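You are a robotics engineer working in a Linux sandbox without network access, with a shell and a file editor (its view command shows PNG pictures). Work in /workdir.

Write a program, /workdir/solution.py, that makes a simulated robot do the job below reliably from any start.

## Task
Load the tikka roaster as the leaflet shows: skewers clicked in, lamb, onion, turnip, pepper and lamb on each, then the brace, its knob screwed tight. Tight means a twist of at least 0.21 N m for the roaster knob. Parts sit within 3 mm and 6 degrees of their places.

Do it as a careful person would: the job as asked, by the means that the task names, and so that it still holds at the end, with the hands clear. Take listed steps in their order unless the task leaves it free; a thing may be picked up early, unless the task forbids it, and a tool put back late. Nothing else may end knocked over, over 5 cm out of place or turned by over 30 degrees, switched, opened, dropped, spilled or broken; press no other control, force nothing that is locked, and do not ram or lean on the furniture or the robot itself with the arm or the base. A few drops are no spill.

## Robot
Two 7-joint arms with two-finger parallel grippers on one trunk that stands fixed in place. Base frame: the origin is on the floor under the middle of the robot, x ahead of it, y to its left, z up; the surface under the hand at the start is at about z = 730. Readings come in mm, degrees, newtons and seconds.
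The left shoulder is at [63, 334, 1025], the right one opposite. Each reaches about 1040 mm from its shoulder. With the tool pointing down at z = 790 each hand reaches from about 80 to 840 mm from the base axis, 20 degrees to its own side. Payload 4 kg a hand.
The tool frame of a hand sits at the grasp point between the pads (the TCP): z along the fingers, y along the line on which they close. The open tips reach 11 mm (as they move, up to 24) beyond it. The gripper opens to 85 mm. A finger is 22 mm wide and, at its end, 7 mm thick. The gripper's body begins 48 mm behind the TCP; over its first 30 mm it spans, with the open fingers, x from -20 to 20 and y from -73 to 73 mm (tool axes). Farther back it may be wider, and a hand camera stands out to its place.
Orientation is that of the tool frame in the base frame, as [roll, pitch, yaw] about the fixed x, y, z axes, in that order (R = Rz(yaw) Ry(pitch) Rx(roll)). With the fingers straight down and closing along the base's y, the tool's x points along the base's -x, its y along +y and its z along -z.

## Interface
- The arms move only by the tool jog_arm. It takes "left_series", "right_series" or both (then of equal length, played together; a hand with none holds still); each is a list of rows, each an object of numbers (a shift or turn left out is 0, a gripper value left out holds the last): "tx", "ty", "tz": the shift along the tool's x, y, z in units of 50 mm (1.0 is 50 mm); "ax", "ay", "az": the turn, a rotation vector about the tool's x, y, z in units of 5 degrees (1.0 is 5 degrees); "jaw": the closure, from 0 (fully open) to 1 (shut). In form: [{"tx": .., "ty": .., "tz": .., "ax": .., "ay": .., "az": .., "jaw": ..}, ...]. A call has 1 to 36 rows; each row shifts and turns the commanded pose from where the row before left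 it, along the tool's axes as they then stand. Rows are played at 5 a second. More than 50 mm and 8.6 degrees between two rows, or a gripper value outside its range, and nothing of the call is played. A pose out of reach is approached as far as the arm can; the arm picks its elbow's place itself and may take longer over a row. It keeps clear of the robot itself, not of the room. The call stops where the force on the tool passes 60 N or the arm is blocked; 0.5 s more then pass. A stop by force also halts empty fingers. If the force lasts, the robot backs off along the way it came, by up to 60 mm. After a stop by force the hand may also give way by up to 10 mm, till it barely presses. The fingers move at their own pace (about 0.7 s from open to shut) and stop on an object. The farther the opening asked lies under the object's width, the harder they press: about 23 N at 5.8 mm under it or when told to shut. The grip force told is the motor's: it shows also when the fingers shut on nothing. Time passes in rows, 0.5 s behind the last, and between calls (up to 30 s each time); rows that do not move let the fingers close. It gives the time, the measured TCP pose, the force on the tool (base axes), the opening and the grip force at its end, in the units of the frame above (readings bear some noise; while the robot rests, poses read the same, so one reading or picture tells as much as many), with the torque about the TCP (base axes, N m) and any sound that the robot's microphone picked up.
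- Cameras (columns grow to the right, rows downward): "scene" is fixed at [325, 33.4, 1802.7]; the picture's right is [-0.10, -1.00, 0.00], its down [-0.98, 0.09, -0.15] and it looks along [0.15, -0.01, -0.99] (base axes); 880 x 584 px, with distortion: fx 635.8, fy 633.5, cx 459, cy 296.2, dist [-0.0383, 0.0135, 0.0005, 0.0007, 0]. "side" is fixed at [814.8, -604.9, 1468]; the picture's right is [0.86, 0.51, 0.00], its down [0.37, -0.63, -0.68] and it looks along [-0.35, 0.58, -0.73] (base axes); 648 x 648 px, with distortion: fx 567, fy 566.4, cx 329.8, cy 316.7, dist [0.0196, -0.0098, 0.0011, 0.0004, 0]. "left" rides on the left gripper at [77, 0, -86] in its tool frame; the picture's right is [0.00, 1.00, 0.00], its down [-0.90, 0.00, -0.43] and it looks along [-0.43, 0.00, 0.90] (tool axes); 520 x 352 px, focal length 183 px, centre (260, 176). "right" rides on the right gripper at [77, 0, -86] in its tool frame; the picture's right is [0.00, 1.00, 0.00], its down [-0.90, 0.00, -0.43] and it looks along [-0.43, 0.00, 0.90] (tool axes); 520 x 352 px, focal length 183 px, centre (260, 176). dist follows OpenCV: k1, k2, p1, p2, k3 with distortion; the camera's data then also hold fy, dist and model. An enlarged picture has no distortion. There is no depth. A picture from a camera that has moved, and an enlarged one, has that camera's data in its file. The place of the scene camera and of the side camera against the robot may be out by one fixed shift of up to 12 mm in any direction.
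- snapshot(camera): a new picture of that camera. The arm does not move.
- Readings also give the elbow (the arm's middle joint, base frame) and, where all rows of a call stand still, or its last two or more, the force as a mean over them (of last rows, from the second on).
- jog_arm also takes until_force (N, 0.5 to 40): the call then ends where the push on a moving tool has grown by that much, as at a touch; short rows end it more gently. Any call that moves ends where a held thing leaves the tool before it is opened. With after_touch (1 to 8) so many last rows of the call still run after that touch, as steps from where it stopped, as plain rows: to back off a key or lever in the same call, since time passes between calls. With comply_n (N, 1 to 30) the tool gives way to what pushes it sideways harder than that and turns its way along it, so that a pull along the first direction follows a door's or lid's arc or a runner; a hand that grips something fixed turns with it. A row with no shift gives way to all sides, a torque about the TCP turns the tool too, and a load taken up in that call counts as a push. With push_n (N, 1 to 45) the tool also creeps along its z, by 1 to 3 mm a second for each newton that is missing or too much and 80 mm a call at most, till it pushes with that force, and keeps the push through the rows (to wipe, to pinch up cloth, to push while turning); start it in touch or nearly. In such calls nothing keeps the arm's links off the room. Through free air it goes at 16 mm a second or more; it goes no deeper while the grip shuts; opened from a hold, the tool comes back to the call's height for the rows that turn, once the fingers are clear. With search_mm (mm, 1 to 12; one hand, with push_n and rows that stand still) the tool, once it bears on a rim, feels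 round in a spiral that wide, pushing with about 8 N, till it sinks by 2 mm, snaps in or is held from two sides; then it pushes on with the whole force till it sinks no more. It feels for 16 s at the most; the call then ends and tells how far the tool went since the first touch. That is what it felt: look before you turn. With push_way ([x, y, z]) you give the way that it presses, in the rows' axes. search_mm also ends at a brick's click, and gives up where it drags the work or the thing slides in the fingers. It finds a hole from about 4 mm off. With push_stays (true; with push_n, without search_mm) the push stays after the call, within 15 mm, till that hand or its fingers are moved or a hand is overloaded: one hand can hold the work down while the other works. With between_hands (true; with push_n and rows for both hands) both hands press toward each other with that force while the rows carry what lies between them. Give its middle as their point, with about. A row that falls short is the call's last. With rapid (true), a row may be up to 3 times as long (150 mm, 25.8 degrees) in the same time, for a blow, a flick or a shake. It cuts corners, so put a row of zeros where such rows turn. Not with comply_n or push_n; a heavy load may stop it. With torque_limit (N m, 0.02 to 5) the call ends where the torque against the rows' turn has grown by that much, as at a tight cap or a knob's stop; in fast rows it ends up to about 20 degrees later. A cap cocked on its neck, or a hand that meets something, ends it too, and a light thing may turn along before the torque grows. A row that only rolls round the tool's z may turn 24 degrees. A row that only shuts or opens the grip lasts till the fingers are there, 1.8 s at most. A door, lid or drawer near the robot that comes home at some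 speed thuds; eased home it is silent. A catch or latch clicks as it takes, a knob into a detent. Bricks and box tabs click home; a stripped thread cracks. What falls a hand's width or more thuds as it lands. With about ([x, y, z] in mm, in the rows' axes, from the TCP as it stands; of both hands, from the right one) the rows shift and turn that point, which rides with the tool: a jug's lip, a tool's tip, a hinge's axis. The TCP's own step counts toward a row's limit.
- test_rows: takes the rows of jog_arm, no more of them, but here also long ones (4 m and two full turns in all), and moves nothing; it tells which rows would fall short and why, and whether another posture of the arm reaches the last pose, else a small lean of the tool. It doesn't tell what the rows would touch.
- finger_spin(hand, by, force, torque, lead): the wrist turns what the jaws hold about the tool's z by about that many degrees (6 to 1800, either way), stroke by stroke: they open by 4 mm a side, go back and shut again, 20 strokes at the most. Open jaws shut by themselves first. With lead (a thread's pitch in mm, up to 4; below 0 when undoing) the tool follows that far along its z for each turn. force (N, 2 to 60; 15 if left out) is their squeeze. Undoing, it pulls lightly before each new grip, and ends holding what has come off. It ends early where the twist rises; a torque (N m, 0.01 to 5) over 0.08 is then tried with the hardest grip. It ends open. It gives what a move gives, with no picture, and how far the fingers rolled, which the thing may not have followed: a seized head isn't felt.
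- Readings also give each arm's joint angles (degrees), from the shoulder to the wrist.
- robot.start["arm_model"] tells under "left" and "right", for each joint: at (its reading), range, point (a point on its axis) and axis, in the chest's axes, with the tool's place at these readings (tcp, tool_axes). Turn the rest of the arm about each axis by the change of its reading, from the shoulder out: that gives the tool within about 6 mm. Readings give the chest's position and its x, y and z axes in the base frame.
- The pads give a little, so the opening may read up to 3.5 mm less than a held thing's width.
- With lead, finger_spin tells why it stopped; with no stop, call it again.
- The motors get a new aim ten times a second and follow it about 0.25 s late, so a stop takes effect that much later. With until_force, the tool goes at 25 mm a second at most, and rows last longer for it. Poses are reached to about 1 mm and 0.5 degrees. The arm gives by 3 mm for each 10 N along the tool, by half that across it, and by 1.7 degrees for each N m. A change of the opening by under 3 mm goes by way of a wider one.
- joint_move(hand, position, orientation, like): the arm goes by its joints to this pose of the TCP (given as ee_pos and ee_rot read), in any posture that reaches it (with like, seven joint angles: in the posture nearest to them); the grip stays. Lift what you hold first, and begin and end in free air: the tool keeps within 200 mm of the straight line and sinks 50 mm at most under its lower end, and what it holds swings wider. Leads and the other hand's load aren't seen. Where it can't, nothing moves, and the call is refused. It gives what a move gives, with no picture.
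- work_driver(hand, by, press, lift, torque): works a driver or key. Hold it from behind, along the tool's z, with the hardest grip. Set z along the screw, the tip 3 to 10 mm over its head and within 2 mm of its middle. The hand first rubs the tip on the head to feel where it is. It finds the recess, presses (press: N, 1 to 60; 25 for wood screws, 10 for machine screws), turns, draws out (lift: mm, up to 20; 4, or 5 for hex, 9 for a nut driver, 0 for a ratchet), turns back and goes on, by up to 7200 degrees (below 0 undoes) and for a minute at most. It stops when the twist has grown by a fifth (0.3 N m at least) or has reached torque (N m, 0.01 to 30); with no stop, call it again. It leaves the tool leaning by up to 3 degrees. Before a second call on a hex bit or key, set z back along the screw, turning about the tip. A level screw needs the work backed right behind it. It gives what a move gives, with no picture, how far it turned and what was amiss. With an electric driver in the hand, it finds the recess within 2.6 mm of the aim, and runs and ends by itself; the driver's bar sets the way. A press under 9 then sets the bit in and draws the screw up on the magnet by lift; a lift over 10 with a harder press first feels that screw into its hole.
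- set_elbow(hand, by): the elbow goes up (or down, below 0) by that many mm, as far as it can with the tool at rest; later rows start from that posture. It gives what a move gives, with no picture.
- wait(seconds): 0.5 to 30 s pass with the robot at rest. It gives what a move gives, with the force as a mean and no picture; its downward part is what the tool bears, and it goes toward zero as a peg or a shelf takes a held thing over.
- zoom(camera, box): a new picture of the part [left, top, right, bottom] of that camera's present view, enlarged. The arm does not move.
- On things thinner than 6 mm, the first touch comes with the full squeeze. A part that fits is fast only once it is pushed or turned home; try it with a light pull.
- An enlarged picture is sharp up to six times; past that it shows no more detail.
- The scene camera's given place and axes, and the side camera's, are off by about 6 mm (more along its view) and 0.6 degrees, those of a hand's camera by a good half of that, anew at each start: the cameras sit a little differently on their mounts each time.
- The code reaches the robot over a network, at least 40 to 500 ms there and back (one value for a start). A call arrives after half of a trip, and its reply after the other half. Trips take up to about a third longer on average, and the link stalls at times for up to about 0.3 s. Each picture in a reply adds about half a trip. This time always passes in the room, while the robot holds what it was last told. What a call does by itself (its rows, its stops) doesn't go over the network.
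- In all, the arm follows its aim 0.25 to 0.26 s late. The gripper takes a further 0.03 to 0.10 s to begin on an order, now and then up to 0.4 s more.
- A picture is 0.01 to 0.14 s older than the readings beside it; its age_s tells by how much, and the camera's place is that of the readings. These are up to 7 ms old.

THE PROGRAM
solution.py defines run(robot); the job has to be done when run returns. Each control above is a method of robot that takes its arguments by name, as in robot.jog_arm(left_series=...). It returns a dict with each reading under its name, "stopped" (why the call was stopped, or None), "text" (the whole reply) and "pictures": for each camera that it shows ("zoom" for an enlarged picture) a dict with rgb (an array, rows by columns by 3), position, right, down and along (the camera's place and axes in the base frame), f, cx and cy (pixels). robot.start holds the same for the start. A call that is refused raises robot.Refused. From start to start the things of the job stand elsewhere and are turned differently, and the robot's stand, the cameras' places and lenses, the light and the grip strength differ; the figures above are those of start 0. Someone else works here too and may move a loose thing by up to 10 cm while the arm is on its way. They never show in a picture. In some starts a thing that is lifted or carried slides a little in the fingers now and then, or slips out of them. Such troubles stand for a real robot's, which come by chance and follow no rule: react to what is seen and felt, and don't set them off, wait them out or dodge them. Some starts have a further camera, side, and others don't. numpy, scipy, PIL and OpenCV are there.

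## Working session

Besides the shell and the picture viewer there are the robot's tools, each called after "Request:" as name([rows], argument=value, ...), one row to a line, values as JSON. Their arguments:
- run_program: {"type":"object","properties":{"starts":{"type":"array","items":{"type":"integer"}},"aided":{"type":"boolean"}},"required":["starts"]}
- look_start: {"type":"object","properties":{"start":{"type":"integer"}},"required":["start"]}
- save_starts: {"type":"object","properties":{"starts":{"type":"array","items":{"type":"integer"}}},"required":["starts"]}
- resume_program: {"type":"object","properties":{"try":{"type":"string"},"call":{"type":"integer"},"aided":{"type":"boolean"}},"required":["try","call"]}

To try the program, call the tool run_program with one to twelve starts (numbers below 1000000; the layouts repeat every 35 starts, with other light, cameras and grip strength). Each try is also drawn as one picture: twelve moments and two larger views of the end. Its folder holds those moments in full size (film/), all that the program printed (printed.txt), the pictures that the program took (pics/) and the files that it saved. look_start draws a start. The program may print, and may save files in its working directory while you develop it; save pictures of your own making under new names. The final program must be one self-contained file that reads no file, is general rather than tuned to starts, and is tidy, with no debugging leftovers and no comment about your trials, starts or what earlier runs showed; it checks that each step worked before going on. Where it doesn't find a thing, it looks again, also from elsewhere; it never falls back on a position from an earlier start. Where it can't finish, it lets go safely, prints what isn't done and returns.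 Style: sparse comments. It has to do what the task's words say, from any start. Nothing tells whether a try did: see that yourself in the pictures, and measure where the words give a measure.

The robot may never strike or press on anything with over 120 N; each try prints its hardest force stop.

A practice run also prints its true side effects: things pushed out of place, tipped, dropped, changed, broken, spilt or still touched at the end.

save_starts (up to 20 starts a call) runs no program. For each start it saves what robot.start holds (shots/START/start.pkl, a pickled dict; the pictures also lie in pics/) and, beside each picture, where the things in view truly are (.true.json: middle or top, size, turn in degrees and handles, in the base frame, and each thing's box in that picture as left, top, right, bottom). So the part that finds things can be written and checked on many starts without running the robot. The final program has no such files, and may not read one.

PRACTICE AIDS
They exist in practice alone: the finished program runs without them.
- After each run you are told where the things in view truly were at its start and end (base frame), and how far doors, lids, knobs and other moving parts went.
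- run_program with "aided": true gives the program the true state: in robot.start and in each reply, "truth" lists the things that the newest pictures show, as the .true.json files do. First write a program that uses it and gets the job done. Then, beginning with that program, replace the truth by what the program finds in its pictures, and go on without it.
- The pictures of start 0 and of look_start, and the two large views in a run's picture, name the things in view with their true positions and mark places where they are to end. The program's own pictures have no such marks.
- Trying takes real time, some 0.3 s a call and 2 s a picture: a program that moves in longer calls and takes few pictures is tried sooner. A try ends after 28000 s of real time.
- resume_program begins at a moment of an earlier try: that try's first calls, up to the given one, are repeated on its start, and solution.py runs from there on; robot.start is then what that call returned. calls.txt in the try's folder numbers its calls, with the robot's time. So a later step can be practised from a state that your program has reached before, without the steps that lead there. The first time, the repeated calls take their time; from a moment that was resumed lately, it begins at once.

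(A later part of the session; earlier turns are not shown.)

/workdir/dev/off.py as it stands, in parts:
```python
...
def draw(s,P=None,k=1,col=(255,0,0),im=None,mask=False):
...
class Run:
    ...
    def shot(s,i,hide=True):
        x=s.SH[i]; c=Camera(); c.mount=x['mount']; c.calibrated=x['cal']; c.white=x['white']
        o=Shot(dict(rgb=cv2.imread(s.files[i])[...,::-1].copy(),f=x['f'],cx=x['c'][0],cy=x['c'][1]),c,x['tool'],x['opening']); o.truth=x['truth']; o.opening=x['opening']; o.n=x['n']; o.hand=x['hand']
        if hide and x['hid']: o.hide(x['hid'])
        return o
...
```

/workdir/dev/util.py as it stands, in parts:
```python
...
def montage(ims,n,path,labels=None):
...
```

```bash
cd /workdir && grep -E ">>>|CHOOSE|FORCED|found|tighten|CRASH|END|PUTDOWN|LETGO|REFUSED|SURVEY|enter|confirm" runs/022_start10/log.txt | cut -c1-130 | head -50; for s in 13 17 18 22 24 25; do echo "== $s"; awk '/CHOOSE Brace/{f=1} f' runs/022_start$s/log.txt | grep -E ">>>|CHOOSE|FORCED|found|tighten|CRASH|END|PUTDOWN|LETGO|REFUSED|enter" | cut -c1-130; done
```

```text
   0.0    0 SURVEY
  87.8   48 CHOOSE Skewer [ 734.6 -133.9  761.7] doubt 0.00 lean 0 left 5
 148.3   75   enter skewer False r [607.2  81.3 868.8] h76 t14 want 0 got 9.0 side [ 0.7 -0.9] [0.8 0.3] F [ 0.1 -0.2 -0.8] sq 23
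 148.3   75 >>> The skewer didn't go in; looking again.
 170.3   88   enter skewer False r [521.7 128.9 868.8] h46 t14 want 0 got 5.2 side [0.6 0.3] [0.1 0.8] F [-0.3 -0.7  0.2] sq 24
 170.3   88 >>> The skewer didn't go in; looking again.
 191.7  101   enter skewer False r [521.7 128.8 868.8] h46 t14 want 0 got 7.7 side [-1.1  0.9] [ 0.  -0.4] F [0.1 0.  1.4] sq 23
 191.7  101 >>> The skewer didn't go in; looking again.
 210.5  112   enter skewer False r [523.8 130.7 868.8] h46 t14 want 0 got 7.7 side [0.1 0.5] [ 2.7 -1.1] F [0.4 0.1 0. ] sq 23
 210.5  112 >>> The skewer didn't go in; looking again.
 232.4  125   enter skewer False r [520.2 127.2 868.8] h46 t14 want 0 got 4.1 side [-0.1  0.2] [0.8 1.3] F [-1.1 -1.   0.8] sq 23
 232.4  125 >>> The skewer didn't go in; looking again.
 257.5  139   enter skewer False r [525.2 132.5 868.8] h46 t14 want 0 got 9.2 side [0.1 0.7] [1.3 4.6] F [-0.3 -0.5 -0.2] sq 24
 257.5  139 >>> The skewer didn't go in; looking again.
 282.7  153   enter skewer False r [518.2 125.3 868.8] h46 t14 want 0 got 9.2 side [-1.1 -1.2] [0.5 0.4] F [ 0.8 -0.6 -0.4] sq 23
 282.7  153 >>> The skewer didn't go in; looking again.
 287.0  155 >>> Trying again: the skewer couldn't be fitted from this grip.
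 287.0  155 PUTDOWN skewer
 306.1  164 CHOOSE Skewer [ 732.2 -132.5  769.2] doubt 0.00 lean 3 left 5
 311.5  170 >>> Trying again: the skewer isn't where it was seen.
 336.5  183   found FallenSkewer[ 630 -123  742]0.7 Skewer[732 -84 762]0.0 Skewer[729 -35 762]0.0 pic 56 58s
 336.5  183 CHOOSE Skewer [732.  -84.5 761.7] doubt 0.00 lean 0 left 5
 399.2  209   enter skewer True r [521.1 128.2 867.5] h46 t20 want 0 got 1.4 side [-1.2  0.1] [ 0.2 -0.2] F [-0.6  0.1 -0.1] sq 23
 404.4  213   confirm skewer True [0.76, 0.84] pic 68
 404.4  213 CHOOSE Skewer [729.4 -34.5 761.7] doubt 0.00 lean 0 left 4
 445.3  238   enter skewer True r [606.7  80.8 867.4] h61 t20 want 0 got 0.4 side [-0.1 -0.1] [0.1 0.4] F [-0.7  0.3  0.5] sq 23
 450.5  242   confirm skewer True [0.78, 0.87] pic 77
 450.5  242 CHOOSE FallenSkewer [ 683.3 -134.1  741.9] doubt 0.66 lean 90 left 3
 527.2  271   enter skewer False l [590.4 195.7 843.7] h-45 t55 want 0 got -4.3 side [-0.1  0.2] [-0.2  0.3] F [ 1.2 -0.6 -0.5] sq
 527.2  271 >>> The skewer didn't go in; looking again.
 554.0  283   enter skewer False l [591.  195.1 843.7] h-45 t55 want 0 got -2.6 side [ 0.4 -0.1] [-0.8  0.7] F [ 0.2  0.3 -0.2] sq
 554.0  283 >>> The skewer didn't go in; looking again.
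 582.8  297   enter skewer False l [590.9 194.5 843.7] h-45 t55 want 0 got -3.7 side [-0.1 -0.3] [0.2 1. ] F [ 0.2  0.1 -0.5] sq 2
 582.8  297 >>> The skewer didn't go in; looking again.
 611.3  311   enter skewer False l [592.1 193.8 843.7] h-45 t55 want 0 got -3.6 side [-0.6  0.8] [0.4 0.4] F [-0.6  0.  -1.1] sq 2
 611.3  311 >>> The skewer didn't go in; looking again.
 639.0  324   enter skewer False l [588.7 197.2 843.7] h-45 t55 want 0 got -3.9 side [ 0.1 -0.2] [-0.8 -0.9] F [-0.1 -0.4 -0.9] sq
 639.0  324 >>> The skewer didn't go in; looking again.
 667.8  338   enter skewer False l [593.9 191.7 843.7] h-45 t55 want 0 got -3.4 side [-0.4  1.3] [ 1.2 -1.2] F [ 0.3 -0.5 -1. ] sq
 667.8  338 >>> The skewer didn't go in; looking again.
 695.0  351   enter skewer False l [584.2 201.8 861.2] h-45 t39 want 0 got 4.4 side [0.3 0.2] [0.3 0.8] F [ 0.2 -0.4  0.6] sq 23
 695.0  351 >>> The skewer didn't go in; looking again.
 699.5  353 >>> Trying again: the skewer couldn't be fitted from this grip.
 699.5  353 PUTDOWN skewer
 703.0  355 >>> Trying again: the skewer left the fingers.
 729.8  370   found FallenSkewer[524 110 751]0.4 pic 109 44s
 729.8  370 CHOOSE FallenSkewer [557.7 153.  745.8] doubt 0.37 lean 84 left 3
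 788.6  388 >>> Trying again: the fingers missed the skewer.
 791.6  389 SURVEY
 823.8  414 CHOOSE FallenSkewer [557.  152.  747.9] doubt 0.62 lean 74 left 3
== 13
 230.7  143 CHOOSE Brace [706.  314.  752.4] doubt 0.00 lean 0 left 2
 268.9  166 FORCED DROP brace [690.9 313.1 966.6]
 270.1  167 >>> Trying again: the brace left the fingers.
 289.9  181   found FallenBrace[645 320 740]0.3 pic 56 40s
 289.9  181 CHOOSE FallenBrace [644.8 320.1 739.5] doubt 0.29 lean 7 left 2
 316.6  195 >>> Trying again: the brace left the fingers.
 342.6  210   found FallenBrace[569 338 757]0.2 pic 64 38s
 342.6  210 CHOOSE FallenBrace [568.9 338.1 756.9] doubt 0.20 lean 19 left 2
 385.9  232   enter brace True l [481.6  87.6 891.9] h0 t13 want 0 got 2.0 side [0.3 0.2] [-0.7 -0.5] F [-0.4  0.3  0.9] sq 38
 390.8  237 CHOOSE Knob [324.5 100.7 739.3] doubt 0.13 lean 0 left 1
 418.2  254 FORCED DROP knob [499.2  87.5 939. ]
 419.4  255 >>> Trying again: the knob left the fingers.
 452.6  274   found pic 81 41s
 509.8  310   found pic 97 37s
 537.1  331 CHOOSE Knob [550.7 156.3 752.9] doubt 0.59 lean 103 left 1
 537.1  331 >>> Trying again: there is no safe grip on the knob.
 625.2  391   found pic 137 32s
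 714.0  449   found pic 165 22s
 764.5  492 >>> Stopped: no knob was found.
 779.1  494 >>> Not done: knob
 779.1  494 END real 857
== 17
 238.8  134 CHOOSE Brace [770.  346.  752.4] doubt 0.00 lean 0 left 2
 285.9  158 FORCED DROP brace [552.2 113.8 970.3]
 287.2  159 >>> Trying again: the brace left the fingers.
 311.3  173   found FallenBrace[494 182 747]0.5 pic 51 51s
 311.3  173 CHOOSE FallenBrace [494.2 182.2 746.8] doubt 0.47 lean 15 left 2
 346.8  188 >>> Trying again: the fingers missed the brace.
 349.5  189 CHOOSE FallenBrace [494.1 182.6 749. ] doubt 0.72 lean 12 left 2
 390.7  213   enter brace True l [590.5 102.6 907.2] h-120 t14 want 0 got 0.8 side [-0.1  0.4] [ 1.3 -0.1] F [-1.1  0.2  0.1] sq 3
 396.2  218 CHOOSE Knob [720.5 156.6 739.8] doubt 0.18 lean 0 left 1
 425.9  232 FORCED DROP knob [694.6 181.9 958.4]
 427.2  233 >>> Trying again: the knob left the fingers.
 446.1  246   found Knob[678 171 746]0.3 pic 72 15s
 446.1  246 CHOOSE Knob [678.2 170.6 745.8] doubt 0.26 lean 90 left 1
 446.1  246 REFUSED joint_move it found no way there; nothing moved {'position': array([729., 134., 984.]), 'like': array([  1.,  
 451.9  248 REFUSED joint_move it found no way there; nothing moved {'position': array([729., 134., 984.]), 'like': array([  1.,  
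 453.8  249 REFUSED joint_move it found no way there; nothing moved {'position': array([729., 134., 984.]), 'like': array([  1.,  
 456.7  251 REFUSED joint_move it found no way there; nothing moved {'position': array([729., 134., 984.]), 'like': array([  1.,  
 458.6  252 REFUSED joint_move it found no way there; nothing moved {'position': array([729., 134., 984.]), 'like': array([  1.,  
 461.5  254 REFUSED joint_move it found no way there; nothing moved {'position': array([729., 134., 984.]), 'like': array([  1.,  
 467.5  257 >>> Trying again: the left hand didn't get where it was sent.
 467.5  257 CHOOSE Knob [678.2 170.6 745.8] doubt 0.51 lean 90 left 1
 527.7  285   enter knob True r [578.3  49.4 912.3] h104 t65 want 0 got -0.5 side [-0.   0.3] [ 0.4 -1.2] F [ 0.1 -1.  -0.2] sq 34
 769.7  329   tighten True 4.3
 776.9  331 >>> The roaster is loaded and its knob is tight.
 776.9  331 END real 729
== 18
 299.8  145 CHOOSE Brace [744.  306.  752.4] doubt 0.00 lean 0 left 2
 353.3  170 FORCED DROP brace [520.6 100.  956.2]
 354.9  171 >>> Trying again: the brace left the fingers.
 377.1  183   found pic 56 31s
 474.4  222   found pic 72 53s
 610.4  279   found pic 100 52s
 705.5  324 >>> Stopped: no brace was found.
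 730.9  326 >>> Not done: brace, knob
 730.9  326 END real 777
== 22
== 24
 255.7  145 CHOOSE Brace [742.  318.  752.4] doubt 0.00 lean 0 left 2
 296.3  168 FORCED DROP brace [724.4 322.6 965.4]
 297.6  169 >>> Trying again: the brace left the fingers.
 316.8  183   found FallenBrace[664 362 736]0.5 pic 53 29s
 316.8  183 CHOOSE FallenBrace [663.9 362.2 735.7] doubt 0.50 lean 0 left 2
 365.8  209   enter brace True l [541.2  69.6 906.2] h5 t-0 want 0 got -0.0 side [ 0.5 -0.2] [ 0.7 -0.5] F [-0.9  0.7  0.1] sq 30
 371.2  214 CHOOSE Knob [830.4 352.3 740.1] doubt 0.15 lean 0 left 1
 405.6  232 FORCED DROP knob [547.8  62.1 938.9]
 406.9  233 >>> Trying again: the knob left the fingers.
 437.2  250   found Knob[547  96 752]0.5 pic 70 44s
 437.2  250 CHOOSE Knob [546.8  95.9 751.7] doubt 0.50 lean 92 left 1
 514.5  279   enter knob True l [549.6  64.2 914.3] h20 t65 want 0 got -1.8 side [-0.1  0.2] [0.2 0.1] F [ 0.   1.1 -0.2] sq 30
 719.8  301   tighten True 6.6
 727.9  303 >>> The roaster is loaded and its knob is tight.
 727.9  303 END real 694
== 25
 251.8  133 CHOOSE Brace [748.  304.  752.4] doubt 0.00 lean 0 left 2
 302.1  159 FORCED DROP brace [546.8  78.  965.3]
 303.5  160 >>> Trying again: the brace left the fingers.
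 334.2  176   found FallenBrace[525  54 749]0.6 pic 51 41s
 334.2  176 CHOOSE FallenBrace [525.   54.1 748.9] doubt 0.56 lean 13 left 2
 334.2  176 >>> Trying again: there is no safe grip on the brace.
 421.9  221 CHOOSE FallenBrace [524.4  53.6 747.7] doubt 0.81 lean 7 left 2
 421.9  221 >>> Trying again: there is no safe grip on the brace.
 545.3  290 CHOOSE FallenBrace [525.1  54.4 748.9] doubt 1.07 lean 12 left 2
 545.3  290 >>> Trying again: there is no safe grip on the brace.
 637.8  336 CHOOSE FallenBrace [524.9  54.4 748.2] doubt 1.24 lean 12 left 2
 637.8  336 >>> Trying again: there is no safe grip on the brace.
 784.4  397   found FallenBrace[525  54 748]1.7 pic 163 35s
 902.5  443 CRASH Traceback (most recent call last):
    p=f(s,kind); L('CHOOSE',type(p).__name__,p.at,'doubt %.2f lean %.0f'%(s.scene.doubt(p),lean(p.pose)),'left',len(s.roaster.lack
 902.5  443 END real 1058
```

```bash
cd /workdir && awk '$1>80 && $1<312' runs/022_start10/log.txt | grep -vE "swing|route" | cut -c1-170 | head -90
```

```text
  87.8   48 calibrate True [0.75, 0.77] [579.3 131.1 730. ] -59.2 [-0.7  2.1  0.8] [0.1 0.2 0.1]
  87.8   48   locate knob True [430.5 208.7 740. ] d [ 0.5 -1.3 -4. ] lean 0 [0.79, 0.21]  pic 8
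  87.8   48 stock ske[ 735 -134]0.0 ske[732 -84]0.0 ske[729 -34]0.0 bra[750 374]0.0 kno[430 209]0.2
  87.8   48 CHOOSE Skewer [ 734.6 -133.9  761.7] doubt 0.00 lean 0 left 5
  87.8   48   picking skewer cost 0.66 r [ 732.8 -136.   867.2] h48 t20 open 20 held [-33.5   0.  100.1] skew -0  0.5s
 107.2   54   locate skewer True [ 733.  -132.8  761.7] d [-1.6  1.2  0. ] lean 3 [0.86, 0.9, 0.0]  pic 22
 107.2   54   picking skewer cost 0.56 r [ 726.4 -135.   867. ] h46 t22 open 20 held [-33.5   0.  100.1] skew 0  0.9s
 112.0   57   locate skewer True [ 733.  -132.9  761.9] d [ 0.  -0.1  0.1] lean 3 [0.89, 0.91, 0.0]  pic 23
 112.0   57   picking skewer cost 0.50 r [ 726.4 -135.2  867.2] h46 t22 open 20 held [-33.5   0.  100.1] skew -0  0.8s
 119.9   61   at grip off [ 0.8 -0.3  0.5]
 121.7   62   grasp skewer w 4.7 F 23.2 force [ 0.3 -0.3 -0.1]
 129.0   64   glide 1 dq 15 off 6 miss 3.2 [ 558.7   45.9 1068. ] h76 t20
 130.1   66   follow skewer  d [0. 0. 0.] turn [0. 0. 0.] [0.32]  pic 24
 130.1   67   roaster q 0.88 [578.9 131. ] d [-0.4 -0.1] 0.1 pic 25
 133.9   69   follow skewer SLID d [10.1  0.5  3.1] turn [-0.2 -6.2  0. ] [0.56]  pic 26
 133.9   70   roaster q 0.83 [578.9 130.7] d [ 0.  -0.2] 0.0 pic 27
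 145.1   74    jog_arm | stopped in row 32 (right hand): touch [607.6  81.9 871.5] F [-0.6  0.   1.3]
 148.3   75   enter skewer False r [607.2  81.3 868.8] h76 t14 want 0 got 9.0 side [ 0.7 -0.9] [0.8 0.3] F [ 0.1 -0.2 -0.8] sq 23
 148.3   75 >>> The skewer didn't go in; looking again.
 154.6   78   glide 1 dq 43 off 17 miss 2.7 [ 534.2   85.3 1068.7] h46 t14
 155.7   80   follow skewer SLID d [10.1  0.5  3.1] turn [-0.2 -6.2  0. ] [0.32]  pic 28
 155.7   81   roaster q 0.84 [579.  131.1] d [0.1 0.4] -0.2 pic 29
 159.3   83   follow skewer SLID d [10.1  0.5  3.1] turn [-0.2 -6.2  0. ] [0.33]  pic 30
 159.3   84   roaster q 0.83 [578.9 130.8] d [-0.2 -0.4] 0.1 pic 31
 170.3   88    jog_arm | stopped in row 30 (right hand): touch [521.8 129.7 874. ] F [-0.3 -0.7  0.2]
 170.3   88   enter skewer False r [521.7 128.9 868.8] h46 t14 want 0 got 5.2 side [0.6 0.3] [0.1 0.8] F [-0.3 -0.7  0.2] sq 24
 170.3   88 >>> The skewer didn't go in; looking again.
 176.5   91   glide 1 dq 18 off 18 miss 1.6 [ 535.5   83.6 1071.6] h46 t14
 177.6   93   follow skewer SLID d [10.1  0.5  3.1] turn [-0.2 -6.2  0. ] [0.27]  pic 32
 177.6   94   roaster q 0.85 [579.2 131.3] d [0.3 0.5] -0.1 pic 33
 181.2   96   follow skewer SLID d [10.1  0.5  3.1] turn [-0.2 -6.2  0. ] [0.48]  pic 34
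 181.2   97   roaster q 0.81 [578.8 130.7] d [-0.3 -0.5] 0.2 pic 35
 191.7  101    jog_arm | stopped in row 28 (right hand): touch [521.7 128.4 876.5] F [0.1 0.  1.4]
 191.7  101   enter skewer False r [521.7 128.8 868.8] h46 t14 want 0 got 7.7 side [-1.1  0.9] [ 0.  -0.4] F [0.1 0.  1.4] sq 23
 191.7  101 >>> The skewer didn't go in; looking again.
 197.7  104   glide 1 dq 18 off 18 miss 2.7 [ 532.3   83.  1072.5] h46 t14
 198.8  106   follow skewer SLID d [10.1  0.5  3.1] turn [-0.2 -6.2  0. ] [0.26]  pic 36
 198.8  107   roaster q 0.86 [578.9 131.1] d [0.  0.3] -0.1 pic 37
 202.3  109   follow skewer SLID d [10.1  0.5  3.1] turn [-0.2 -6.2  0. ] [0.41]  pic 38
 202.3  110   roaster q 0.77 [579.3 130.8] d [ 0.4 -0.2] 0.1 pic 39
 210.5  112    jog_arm | stopped in row 28 (right hand): touch [526.5 129.6 876.5] F [0.4 0.1 0. ]
 210.5  112   enter skewer False r [523.8 130.7 868.8] h46 t14 want 0 got 7.7 side [0.1 0.5] [ 2.7 -1.1] F [0.4 0.1 0. ] sq 23
 210.5  112 >>> The skewer didn't go in; looking again.
 216.6  115   glide 1 dq 19 off 18 miss 1.0 [ 534.7   85.2 1070.6] h46 t14
 217.7  117   follow skewer SLID d [10.1  0.5  3.1] turn [-0.2 -6.2  0. ] [0.3]  pic 40
 217.7  118   roaster q 0.86 [578.9 131.1] d [-0.3  0.2] -0.0 pic 41
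 221.2  120   follow skewer SLID d [10.1  0.5  3.1] turn [-0.2 -6.2  0. ] [0.41]  pic 42
 221.2  121   roaster q 0.79 [579.1 130.8] d [ 0.2 -0.3] -0.1 pic 43
 232.4  125    jog_arm | stopped in row 31 (right hand): touch [521.  128.5 872.9] F [-1.1 -1.   0.8]
 232.4  125   enter skewer False r [520.2 127.2 868.8] h46 t14 want 0 got 4.1 side [-0.1  0.2] [0.8 1.3] F [-1.1 -1.   0.8] sq 23
 232.4  125 >>> The skewer didn't go in; looking again.
 238.7  128   glide 1 dq 19 off 18 miss 3.2 [ 537.1   83.9 1069.7] h46 t14
 239.8  130   follow skewer SLID d [10.1  0.5  3.1] turn [-0.2 -6.2  0. ] [0.23]  pic 44
 239.8  131   roaster q 0.85 [578.9 131.3] d [-0.2  0.5] 0.1 pic 45
 243.4  133   follow skewer SLID d [10.1  0.5  3.1] turn [-0.2 -6.2  0. ] [0.43]  pic 46
 243.4  134   roaster q 0.80 [578.9 130.8] d [-0.1 -0.5] 0.0 pic 47
 254.4  138    jog_arm | stopped in row 30 (right hand): touch [526.3 136.1 871.6] F [-0.3  0.8  1.1]
 257.5  139   enter skewer False r [525.2 132.5 868.8] h46 t14 want 0 got 9.2 side [0.1 0.7] [1.3 4.6] F [-0.3 -0.5 -0.2] sq 24
 257.5  139 >>> The skewer didn't go in; looking again.
 263.6  142   glide 1 dq 19 off 18 miss 2.7 [ 536.3   83.4 1069.9] h46 t14
 264.8  144   follow skewer SLID d [10.1  0.5  3.1] turn [-0.2 -6.2  0. ] [0.22]  pic 48
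 264.8  145   roaster q 0.83 [578.8 131.1] d [-0.   0.3] -0.0 pic 49
 268.3  147   follow skewer SLID d [10.1  0.5  3.1] turn [-0.2 -6.2  0. ] [0.37]  pic 50
 268.3  148   roaster q 0.82 [578.9 130.6] d [ 0.  -0.5] -0.1 pic 51
 279.6  152    jog_arm | stopped in row 32 (right hand): touch [519.3 125.5 871.6] F [1.8 0.8 1.9]
 282.7  153   enter skewer False r [518.2 125.3 868.8] h46 t14 want 0 got 9.2 side [-1.1 -1.2] [0.5 0.4] F [ 0.8 -0.6 -0.4] sq 23
 282.7  153 >>> The skewer didn't go in; looking again.
 287.0  155 >>> Trying again: the skewer couldn't be fitted from this grip.
 287.0  155 PUTDOWN skewer
 287.0  156   follow skewer SLID d [10.1  0.5  3.1] turn [-0.2 -6.2  0. ] [0.3]  pic 52
 292.1  157   glide 1 dq 23 off 20 miss 1.9 [ 725.1 -134.3 1041.4] h30 t17
 300.8  161    jog_arm | stopped in row 18 (right hand): touch [ 726.4 -135.   874.3] F [-1.   0.3  0.6]
 306.1  164 CHOOSE Skewer [ 732.2 -132.5  769.2] doubt 0.00 lean 3 left 5
 306.1  164   picking skewer cost 0.50 r [ 726.2 -134.2  874.9] h30 t14 open 20 held [-20.4   0.  103.9] skew -0  0.6s
 311.5  170   locate skewer False [ 734.5 -131.7  769.2] d [ 2.3  0.8 -0. ] lean 0 [0.19, 0.0]  pic 55
 311.5  170 >>> Trying again: the skewer isn't where it was seen.
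 311.5  170 LOOK skewer [ 732.2 -132.5  769.2]
```

```bash
cd /workdir && grep -E ">>>|CHOOSE|FORCED|found|tighten|CRASH|END|PUTDOWN|LETGO|REFUSED|enter|SLID|heard|passed" runs/022_start22/log.txt | cut -c1-150 | head -50
```

```text
  79.7   48 CHOOSE Skewer [720.6 -96.1 761.7] doubt 0.00 lean 0 left 5
 131.1   72    jog_arm heard: snap | stopped in row 33 (right hand): touch [597.7  29.7 868.7] F [-0.3 -0.4  1.5]
 131.1   72   enter skewer True r [597.3  29.5 867.9] h75 t20 want 0 got 0.8 side [ 0.2 -0.3] [0.4 0.2] F [-0.3 -0.4  1.5] sq 25
 136.2   76 CHOOSE Skewer [ 718.  -146.   761.7] doubt 0.00 lean 0 left 4
 165.0   95 >>> Trying again: the skewer left the fingers.
 186.0  109   found Skewer[ 715 -196  762]0.0 pic 35 48s
 225.3  130 CHOOSE Skewer [ 713.4 -197.9  761.7] doubt 0.00 lean 0 left 4
 291.1  151    jog_arm heard: snap | None [518.5  83.6 950.4] F [ 4.   0.6 28.8]
 292.6  152    jog_arm | stopped in row 4 (right hand): the force on the tool passed its limit at 65 N (the readings are from after the stop) [520.   
 343.3  182   enter skewer False r [597.1 127.5 868.3] h45 t12 want 0 got -3.7 side [-0.3 -0.1] [1.1 1.9] F [ 0.1 -0.4 -0.9] sq 25
 343.3  182 >>> The skewer didn't go in; looking again.
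 368.5  194   enter skewer False r [596.2 128.  868.3] h45 t12 want 0 got -4.6 side [-0.3  0.2] [-0.1  1.3] F [-0.1  0.   0.4] sq 25
 368.5  194 >>> The skewer didn't go in; looking again.
 393.3  207   enter skewer False r [596.5 128.1 868.3] h45 t12 want 0 got -4.2 side [-0.4  0.2] [-0.7  0.9] F [ 0.7 -0.3  0. ] sq 25
 393.3  207 >>> The skewer didn't go in; looking again.
 417.2  219   enter skewer False r [598.6 129.4 868.3] h45 t12 want 0 got -3.4 side [-0.5  0. ] [ 0.6 -0.5] F [ 0.  -0.5 -0.8] sq 25
 417.2  219 >>> The skewer didn't go in; looking again.
 443.2  233   enter skewer False r [595.4 125.7 868.3] h45 t12 want 0 got -4.1 side [0.3 0.6] [-0.4  0.4] F [-0.3  0.  -0.6] sq 25
 443.2  233 >>> The skewer didn't go in; looking again.
 466.8  245   enter skewer False r [600.5 131.3 868.3] h45 t12 want 0 got -2.9 side [ 0.3 -0.2] [-0.4  1.8] F [ 0.  -0.1 -0.3] sq 25
 466.8  245 >>> The skewer didn't go in; looking again.
 490.5  257   enter skewer False r [593.2 124.2 868.3] h45 t12 want 0 got -4.7 side [ 0.  -0.3] [ 0.4 -0.1] F [-0.3 -0.5  0.1] sq 25
 490.5  257 >>> The skewer didn't go in; looking again.
 494.8  259 >>> Trying again: the skewer couldn't be fitted from this grip.
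 494.8  259 PUTDOWN skewer
 518.3  271 CHOOSE Skewer [ 713.6 -194.4  758.9] doubt 0.00 lean 3 left 4
 523.4  277 >>> Trying again: the skewer isn't where it was seen.
 569.5  313   found FallenSkewer[ 580 -261  739]0.8 FallenSkewer[ 709 -328  742]0.8 FallenSkewer[ 670 -207  762]0.8 pic 103 51s
 606.3  333 CHOOSE FallenSkewer [467.9 406.1 776.4] doubt 0.83 lean 74 left 4
 643.0  339 >>> Trying again: the skewer isn't where it was seen.
 672.1  351   found FallenSkewer[512 412 738]0.9 pic 122 55s
 716.3  374 CHOOSE FallenSkewer [456.3 -64.1 737.9] doubt 0.90 lean 86 left 4
 759.0  382 >>> Trying again: the skewer isn't where it was seen.
 791.4  398   found FallenSkewer[ 665 -201  772]0.8 pic 141 45s
 832.5  419 CHOOSE FallenSkewer [ 730.3 -154.3  759.3] doubt 0.83 lean 99 left 4
 889.9  434 >>> Trying again: the fingers missed the skewer.
 903.0  438 CRASH Traceback (most recent call last):
    p=f(s,kind); L('CHOOSE',type(p).__name__,p.at,'doubt %.2f lean %.0f'%(s.scene.doubt(p),lean(p.pose)),'left',len(s.roaster.lacking())); return p
 903.0  438 END real 1102
```

```bash
cd /workdir/dev && cat s34.py; python s34.py 022_10:24,26,28,30,34,55
```

```text
from off import *
import sys
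ims=[]
for a in sys.argv[1:]:
    n,pics=a.split(':'); r=Run(n)
    for i in map(int,pics.split(',')):
        s=r.shot(i); im=draw(s,None,1)
        for e in r.EV:
            if e['name'] in('locate','follow') and e['shots'][-1]==i:
                p=KINDS[e['kind']](e['after']); draw(s,placed(p.pose,p.outline(seen_from(p.pose,s)))[::2],1,im=im)
        cv2.putText(im,'%s %d'%(n,i),(2,14),0,.5,(255,255,0)); ims.append(im)
montage(ims,3,'/workdir/v/a.png')
```

View /workdir/v/a.png

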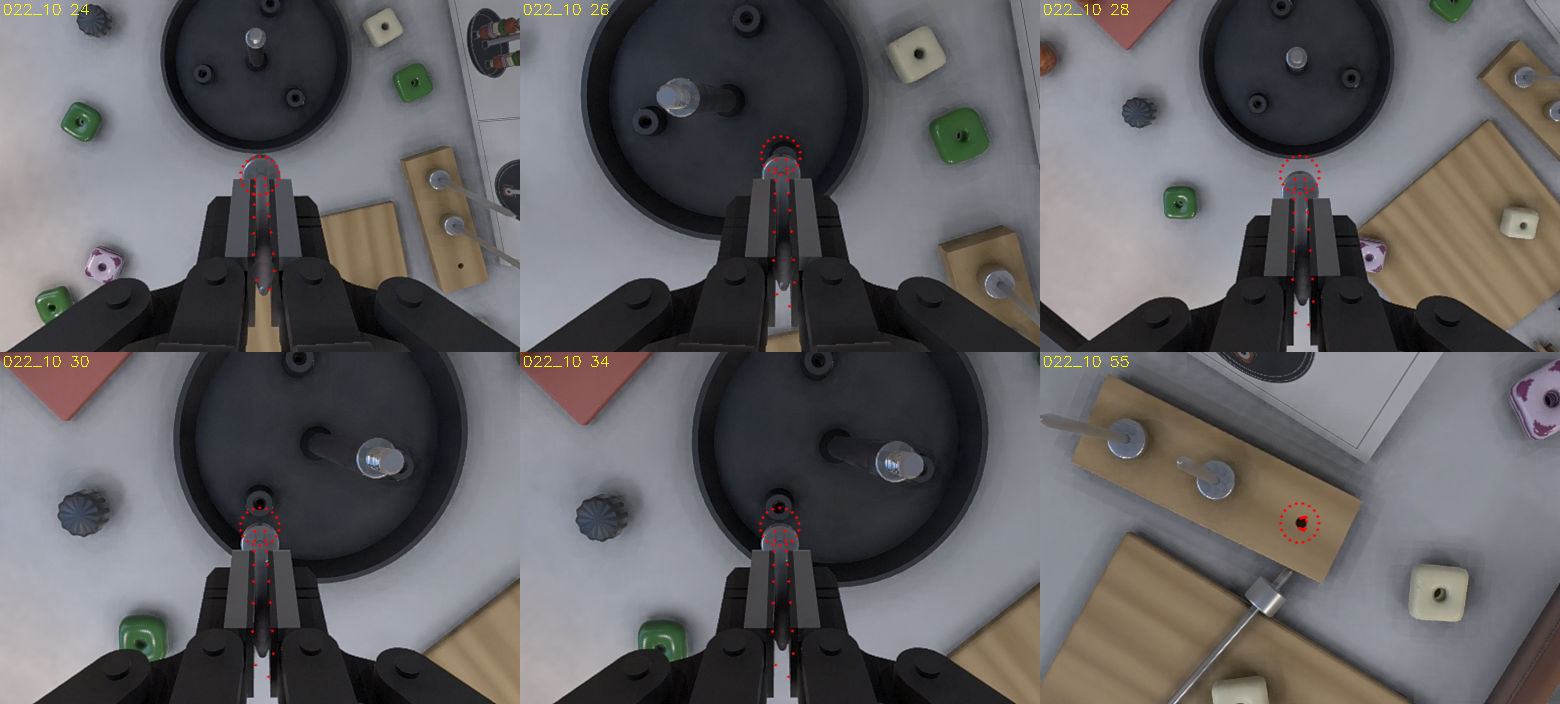

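```bash
cd /workdir && awk '$1>150 && $1<345' runs/022_start22/log.txt | grep -vE "swing|route" | cut -c1-200 | head -60; cd dev; python s34.py 022_22:33,34,35,36,37,38
```

```text
 151.4   88   at grip off [0.6 0.1 0.5]
 152.9   89   grasp skewer w 4.7 F 25.5 force [0.1 0.1 0.5]
 160.4   91   glide 1 dq 45 off 2 miss 3.1 [ 508.8   19.7 1074. ] h45 t20
 161.5   93   follow skewer  d [0. 0. 0.] turn [0. 0. 0.] [0.81]  pic 33
 161.5   94   roaster q 0.87 [569.7  80.4] d [-0.   0.2] -0.1 pic 34
 165.0   95    jog_arm | stopped in row 11 (right hand): the held thing left the tool [512.3  76.8 924.2] F [ 0.1 -1.2 -0.7]
 165.0   95 >>> Trying again: the skewer left the fingers.
 167.9   97 LOOK skewer [514.5  78.3 818.1]
 186.0  109   found Skewer[ 715 -196  762]0.0 pic 35 48s
 186.0  109 SURVEY
 225.3  130   locate knob True [796.3 402.1 746. ] d [2.3 2.1 2. ] lean 90 [0.43, 0.57]  pic 49
 225.3  130 stock ske[ 654 -327]0.8 ske[ 671 -258]0.8 ske[ 713 -198]0.0 bra[728 296]0.0 kno[794 400]0.5
 225.3  130 CHOOSE Skewer [ 713.4 -197.9  761.7] doubt 0.00 lean 0 left 4
 225.3  130   picking skewer cost 1.13 r [ 711.8 -198.3  867.5] h12 t12 open 20 held [-20.4  -0.  103.9] skew 0  0.9s
 267.1  138   locate skewer True [ 712.8 -194.9  761.7] d [-0.6  3.   0. ] lean 3 [0.87, 0.93, 0.0]  pic 53
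 267.1  138   picking skewer cost 0.42 r [ 706.4 -195.4  867.4] h15 t14 open 20 held [-20.4   0.  103.9] skew -0  0.5s
 271.3  141   locate skewer True [ 712.7 -194.9  761.9] d [-0.1 -0.   0.1] lean 3 [0.87, 0.94, 0.0]  pic 54
 271.3  141   picking skewer cost 0.38 r [ 706.4 -195.4  867.5] h15 t14 open 20 held [-20.4   0.  103.9] skew 0  0.7s
 277.8  144   at grip off [ 0.2 -0.8 -0.1]
 279.3  145   grasp skewer w 4.8 F 25.3 force [-0.4  0.1  0. ]
 286.8  147   glide 1 dq 25 off 4 miss 2.2 [ 519.    53.4 1069.6] h30 t12
 287.9  149   follow skewer  d [0. 0. 0.] turn [0. 0. 0.] [0.63]  pic 55
 287.9  150   roaster q 0.79 [569.7  80.7] d [-0.   0.3] 0.1 pic 56
 291.1  151    jog_arm heard: snap | None [518.5  83.6 950.4] F [ 4.   0.6 28.8]
 292.6  152    jog_arm | stopped in row 4 (right hand): the force on the tool passed its limit at 65 N (the readings are from after the stop) [520.   83.4 949.4] F [ 1.1 -0.1 -0.1]
 298.5  155   glide 1 dq 46 off 13 miss 0.2 [ 515.1   95.7 1070.6] h-15 t12
 298.5  156   follow skewer  d [0. 0. 0.] turn [0. 0. 0.] [0.22]  pic 57
 298.5  157   roaster q 0.76 [570.   80.7] d [0.3 0. ] -0.0 pic 58
 312.5  163   glide 1 dq 99 off 10 miss 1.2 [ 554.1   26.5 1070.2] h75 t12
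 313.6  165   follow skewer  d [0. 0. 0.] turn [0. 0. 0.] [0.29]  pic 59
 313.6  166   roaster q 0.73 [569.9  80.7] d [-0.1 -0.1] -0.0 pic 60
 325.5  172   glide 1 dq 32 off 13 miss 2.4 [ 530.3   40.2 1072.9] h45 t12
 326.6  174   follow skewer  d [0. 0. 0.] turn [0. 0. 0.] [0.2]  pic 61
 326.6  175   roaster q 0.74 [570.2  80.3] d [ 0.3 -0.4] -0.1 pic 62
 330.4  177   follow skewer  d [0. 0. 0.] turn [0. 0. 0.] [0.42]  pic 63
 343.3  182   enter skewer False r [597.1 127.5 868.3] h45 t12 want 0 got -3.7 side [-0.3 -0.1] [1.1 1.9] F [ 0.1 -0.4 -0.9] sq 25
 343.3  182 >>> The skewer didn't go in; looking again.
```

View /workdir/v/a.png

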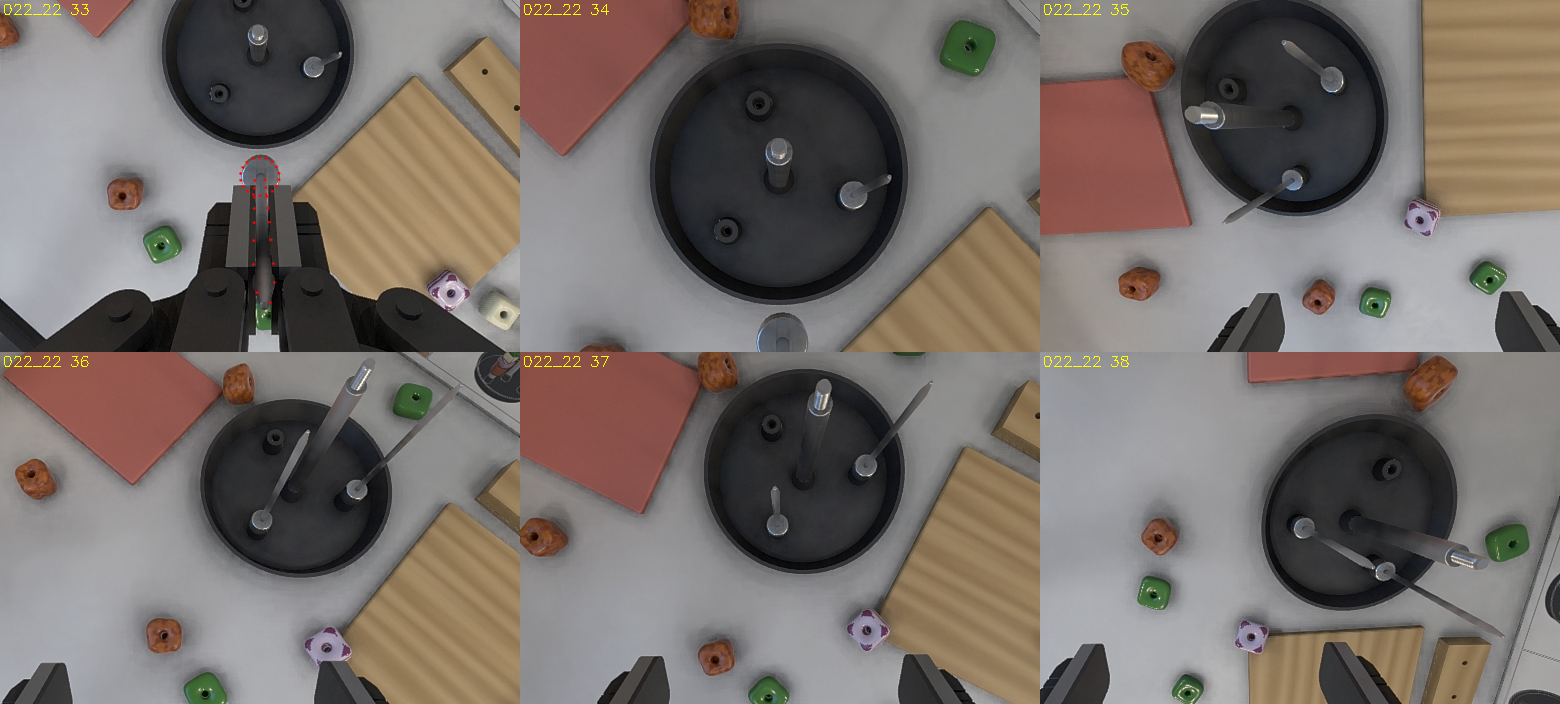

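```bash
cd /workdir/dev && cat > s36.py <<'EOF'
from off import *
ims=[]
for a in sys.argv[2:]:
    n,pics=a.split(':'); r=Run(n)
    for i in map(int,pics.split(',')):
        s=r.shot(i); im=draw(s,None,1)
        cv2.putText(im,'%s %d'%(n,i),(2,14),0,.5,(255,255,0)); ims.append(im)
montage(ims,int(sys.argv[1]),'/workdir/v/a.png')
EOF
python s36.py 3 022_0:69 022_4:75 022_8:70 022_7:76,77 022_13:82 022_18:57 022_25:52,53; awk '$1>417 && $1<458' ../runs/022_start7/log.txt | grep -vE "swing|route" | cut -c1-170
```

```text
 417.7  242   locate knob True [734.  294.5 740.6] d [ 2.3  1.1 -3.4] lean 0 [0.55, 0.45]  pic 73
 417.7  242   found Knob[734 294 741]0.5 pic 70 22s
 417.7  242 CHOOSE Knob [734.  294.5 740.6] doubt 0.45 lean 0 left 1
 417.7  242   picking knob cost 0.82 l [733.8 294.4 756.4] h30 t12 open 49 held [-3.1  0.  15.5] skew 0  2.5s
 423.9  247   locate knob True [732.5 294.6 740.1] d [-1.5  0.1 -0.5] lean 0 [0.65, 0.35]  pic 76
 423.9  247   picking knob cost 0.74 l [732.2 294.4 756.4] h30 t12 open 49 held [-3.1  0.  16. ] skew -0  1.1s
 429.2  250   locate knob True [732.7 293.9 740. ] d [ 0.2 -0.6 -0.1] lean 0 [0.6, 0.4]  pic 77
 429.2  250   picking knob cost 0.79 l [732.4 293.8 756.4] h30 t12 open 49 held [-3.1 -0.  16.1] skew 0  1.7s
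 438.3  254   at grip off [ 0.7  1.3 -0.8]
 439.8  255   grasp knob w 34.5 F 27.9 force [-0.1 -0.1  0.6]
 447.6  257   glide 1 dq 29 off 17 miss 3.8 [514.3  80.2 972. ] h0 t12
 448.7  259   follow knob  d [0. 0. 0.] turn [0. 0. 0.] [0.38]  pic 78
 448.7  260   roaster q 0.60 [569.9  80.2] d [-0.5  0.2] -0.0 pic 79
 451.4  262   follow knob  d [0. 0. 0.] turn [0. 0. 0.] [0.26]  pic 80
 451.4  263   roaster q 0.62 [569.7  80.4] d [-0.2  0.2] 0.3 pic 81
 457.0  265    jog_arm | stopped in row 14 (left hand): touch [572.6  79.7 925.3] F [0.2 1.7 0.8]
 457.0  265   enter knob False l [570.6  80.4 919.6] h1 t12 want 0 got 5.7 side [-0.  -0.4] [ 2.  -0.7] F [0.2 1.7 0.8] sq 27
 457.0  265 >>> The knob didn't go in; looking again.
```

View /workdir/v/a.png

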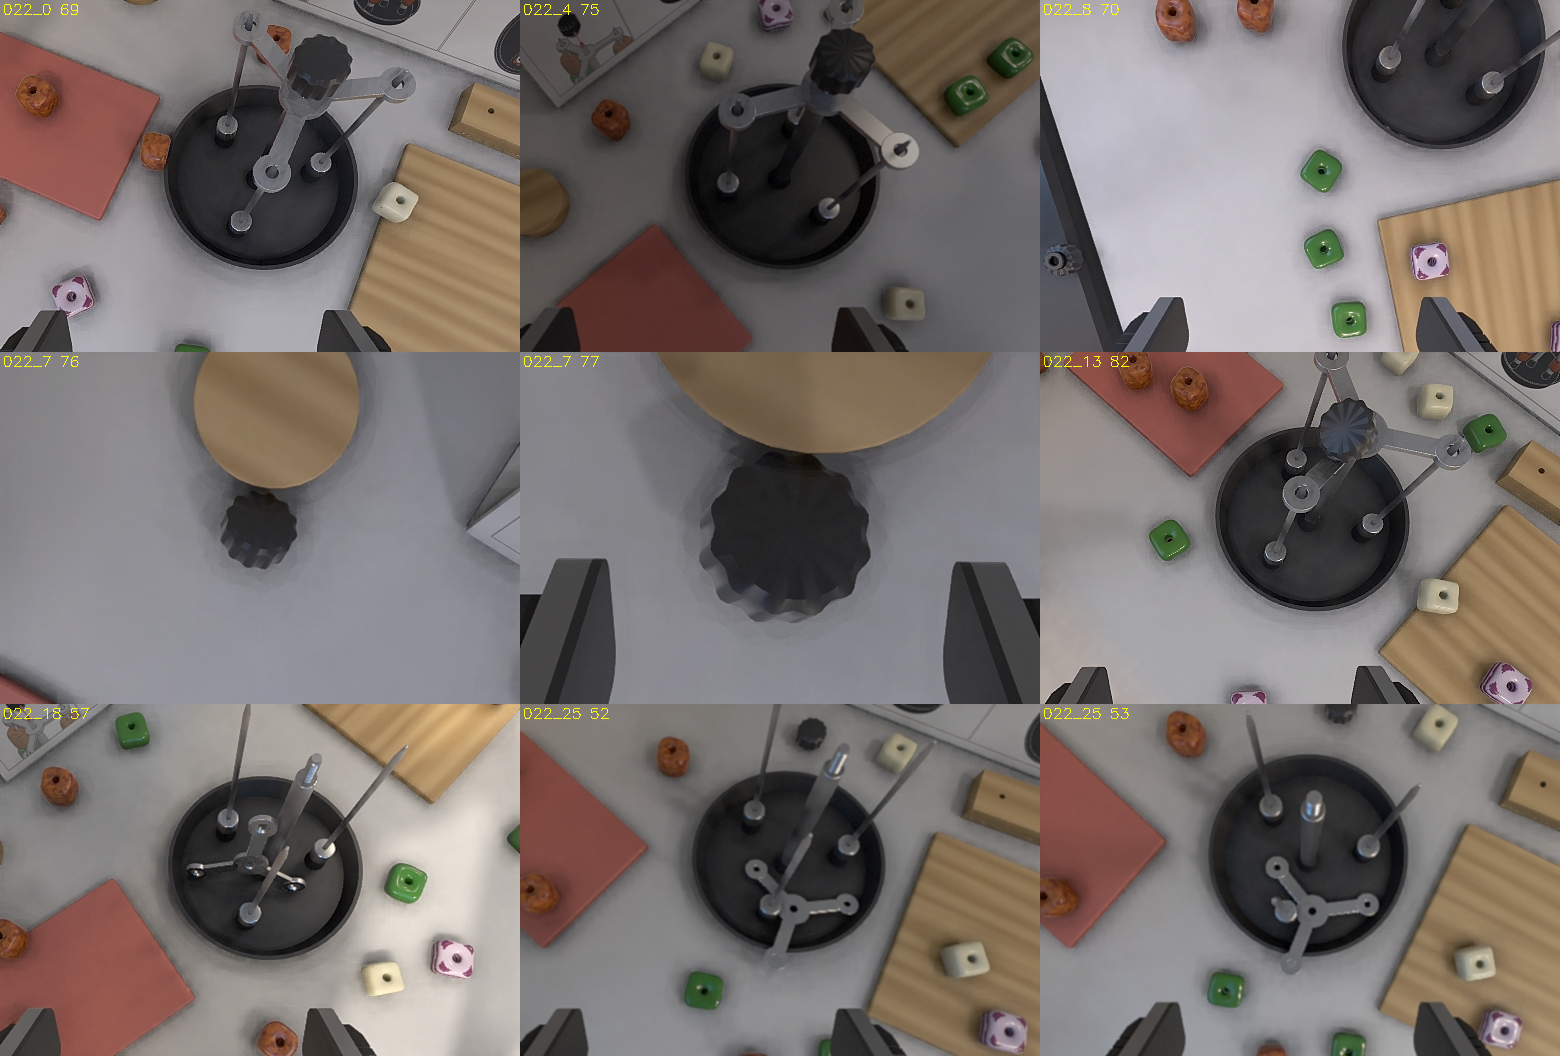

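```bash
cd /workdir && for d in runs/01[5-9]_* runs/02[0-2]_*; do [ -f $d/log.txt ] && awk -v d=${d#runs/} '/grasp/{g=$1} /FORCED/{f=$1} /CHOOSE/{c=$4" "$5" "$6" "$7} /left the tool/{l=$0} /left the fingers/{ if ($1-f>3) {sub(/.*left the tool/,"",l); print d,$1,$7,"after",$1-g,"|",c,"|",substr(l,1,24)}; l=""}' $d/log.txt; done; echo; grep -l SLID runs/01[89]_*/log.txt runs/021_*/log.txt | while read f; do echo $f $(grep SLID $f | grep -E "skewer" | awk '{$1="";$2="";print}' | sed 's/pic.*//; s/\[0\.[0-9]*\]//' | sort -u | cut -c1-70); done | grep skewer
```

```text
016_start3 415.2 brace after 2.6 | brace [754. 312. 752.4] |  [720.4 314.9 973.8] F [
017_start3 812.5 lamb after 4.9 | lamb [648. 310. 743.] | 
018_start16 208.1 skewer after 8.4 | skewer [ 718.8 -187.7 |  [ 617.9  118.7 1047.1] 
019_start11 958.2 brace after 2.5 | Brace [804. 316. 752.4] |  [749.3 290.5 943.7] F [
019_start34 628.5 onion after 1.3 | Onion [ 550. -242. |  [ 550.1 -245.   775.5] 
019_start5 1167.9 brace after 16.9 | Brace [722. 282. 752.4] |  [538.7  80.4 945.4] F [
020_start1 166.9 skewer after 7.6 | Skewer [ 727.2 -165.7 | 
020_start11 648.0 skewer after 54.4 | FallenSkewer [584.4 132.3 746.8] |  [666.6  54.2 990.4] F [
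020_start12 113.1 skewer after 3.2 | Skewer [733.8 -70.6 761.7] |  [ 690.8 -124.1 1070.9] 
020_start2 141.1 skewer after 5.1 | Skewer [ 736. -162. |  [ 580.2  -18.9 1068.8] 
021_start23 1051.7 knob after 2.5 | Knob [828. 412. 740.] |  [775.4 376.8 934.4] F [
021_start23 1102.9 knob after 7.6 | Knob [766. 452. 740.] |  [ 579.3  237.3 1086.5] 
021_start28 1151.9 knob after 2.9 | Knob [746. 406. 740.] |  [695.5 355.2 950.5] F [
021_start28 1210.8 knob after 7.7 | Knob [748. 408. 740.] | 
021_start33 887.5 brace after 2.2 | Brace [764. 304. 752.4] |  [703.1 323.  898.3] F [
022_start10 703.0 skewer after 215.3 | FallenSkewer [ 683.3 -134.1 |  [ 514.7  136.5 1056.6] 
022_start13 316.6 brace after 3 | FallenBrace [644.8 320.1 739.5] |  [604.4 318.6 935.6] F [
022_start22 165.0 skewer after 12.1 | Skewer [ 718. -146. |  [512.3  76.8 924.2] F [
022_start3 265.0 brace after 2.6 | Brace [754. 312. 752.4] |  [708.3 314.6 883.1] F [

runs/019_start12/log.txt follow skewer SLID d [-6.9 0. -2.7] turn [-0. 3.8 0. ]
runs/019_start2/log.txt follow skewer SLID d [ 9.1 -0.1 3. ] turn [ 0.1 -4.9 -0. ]
```

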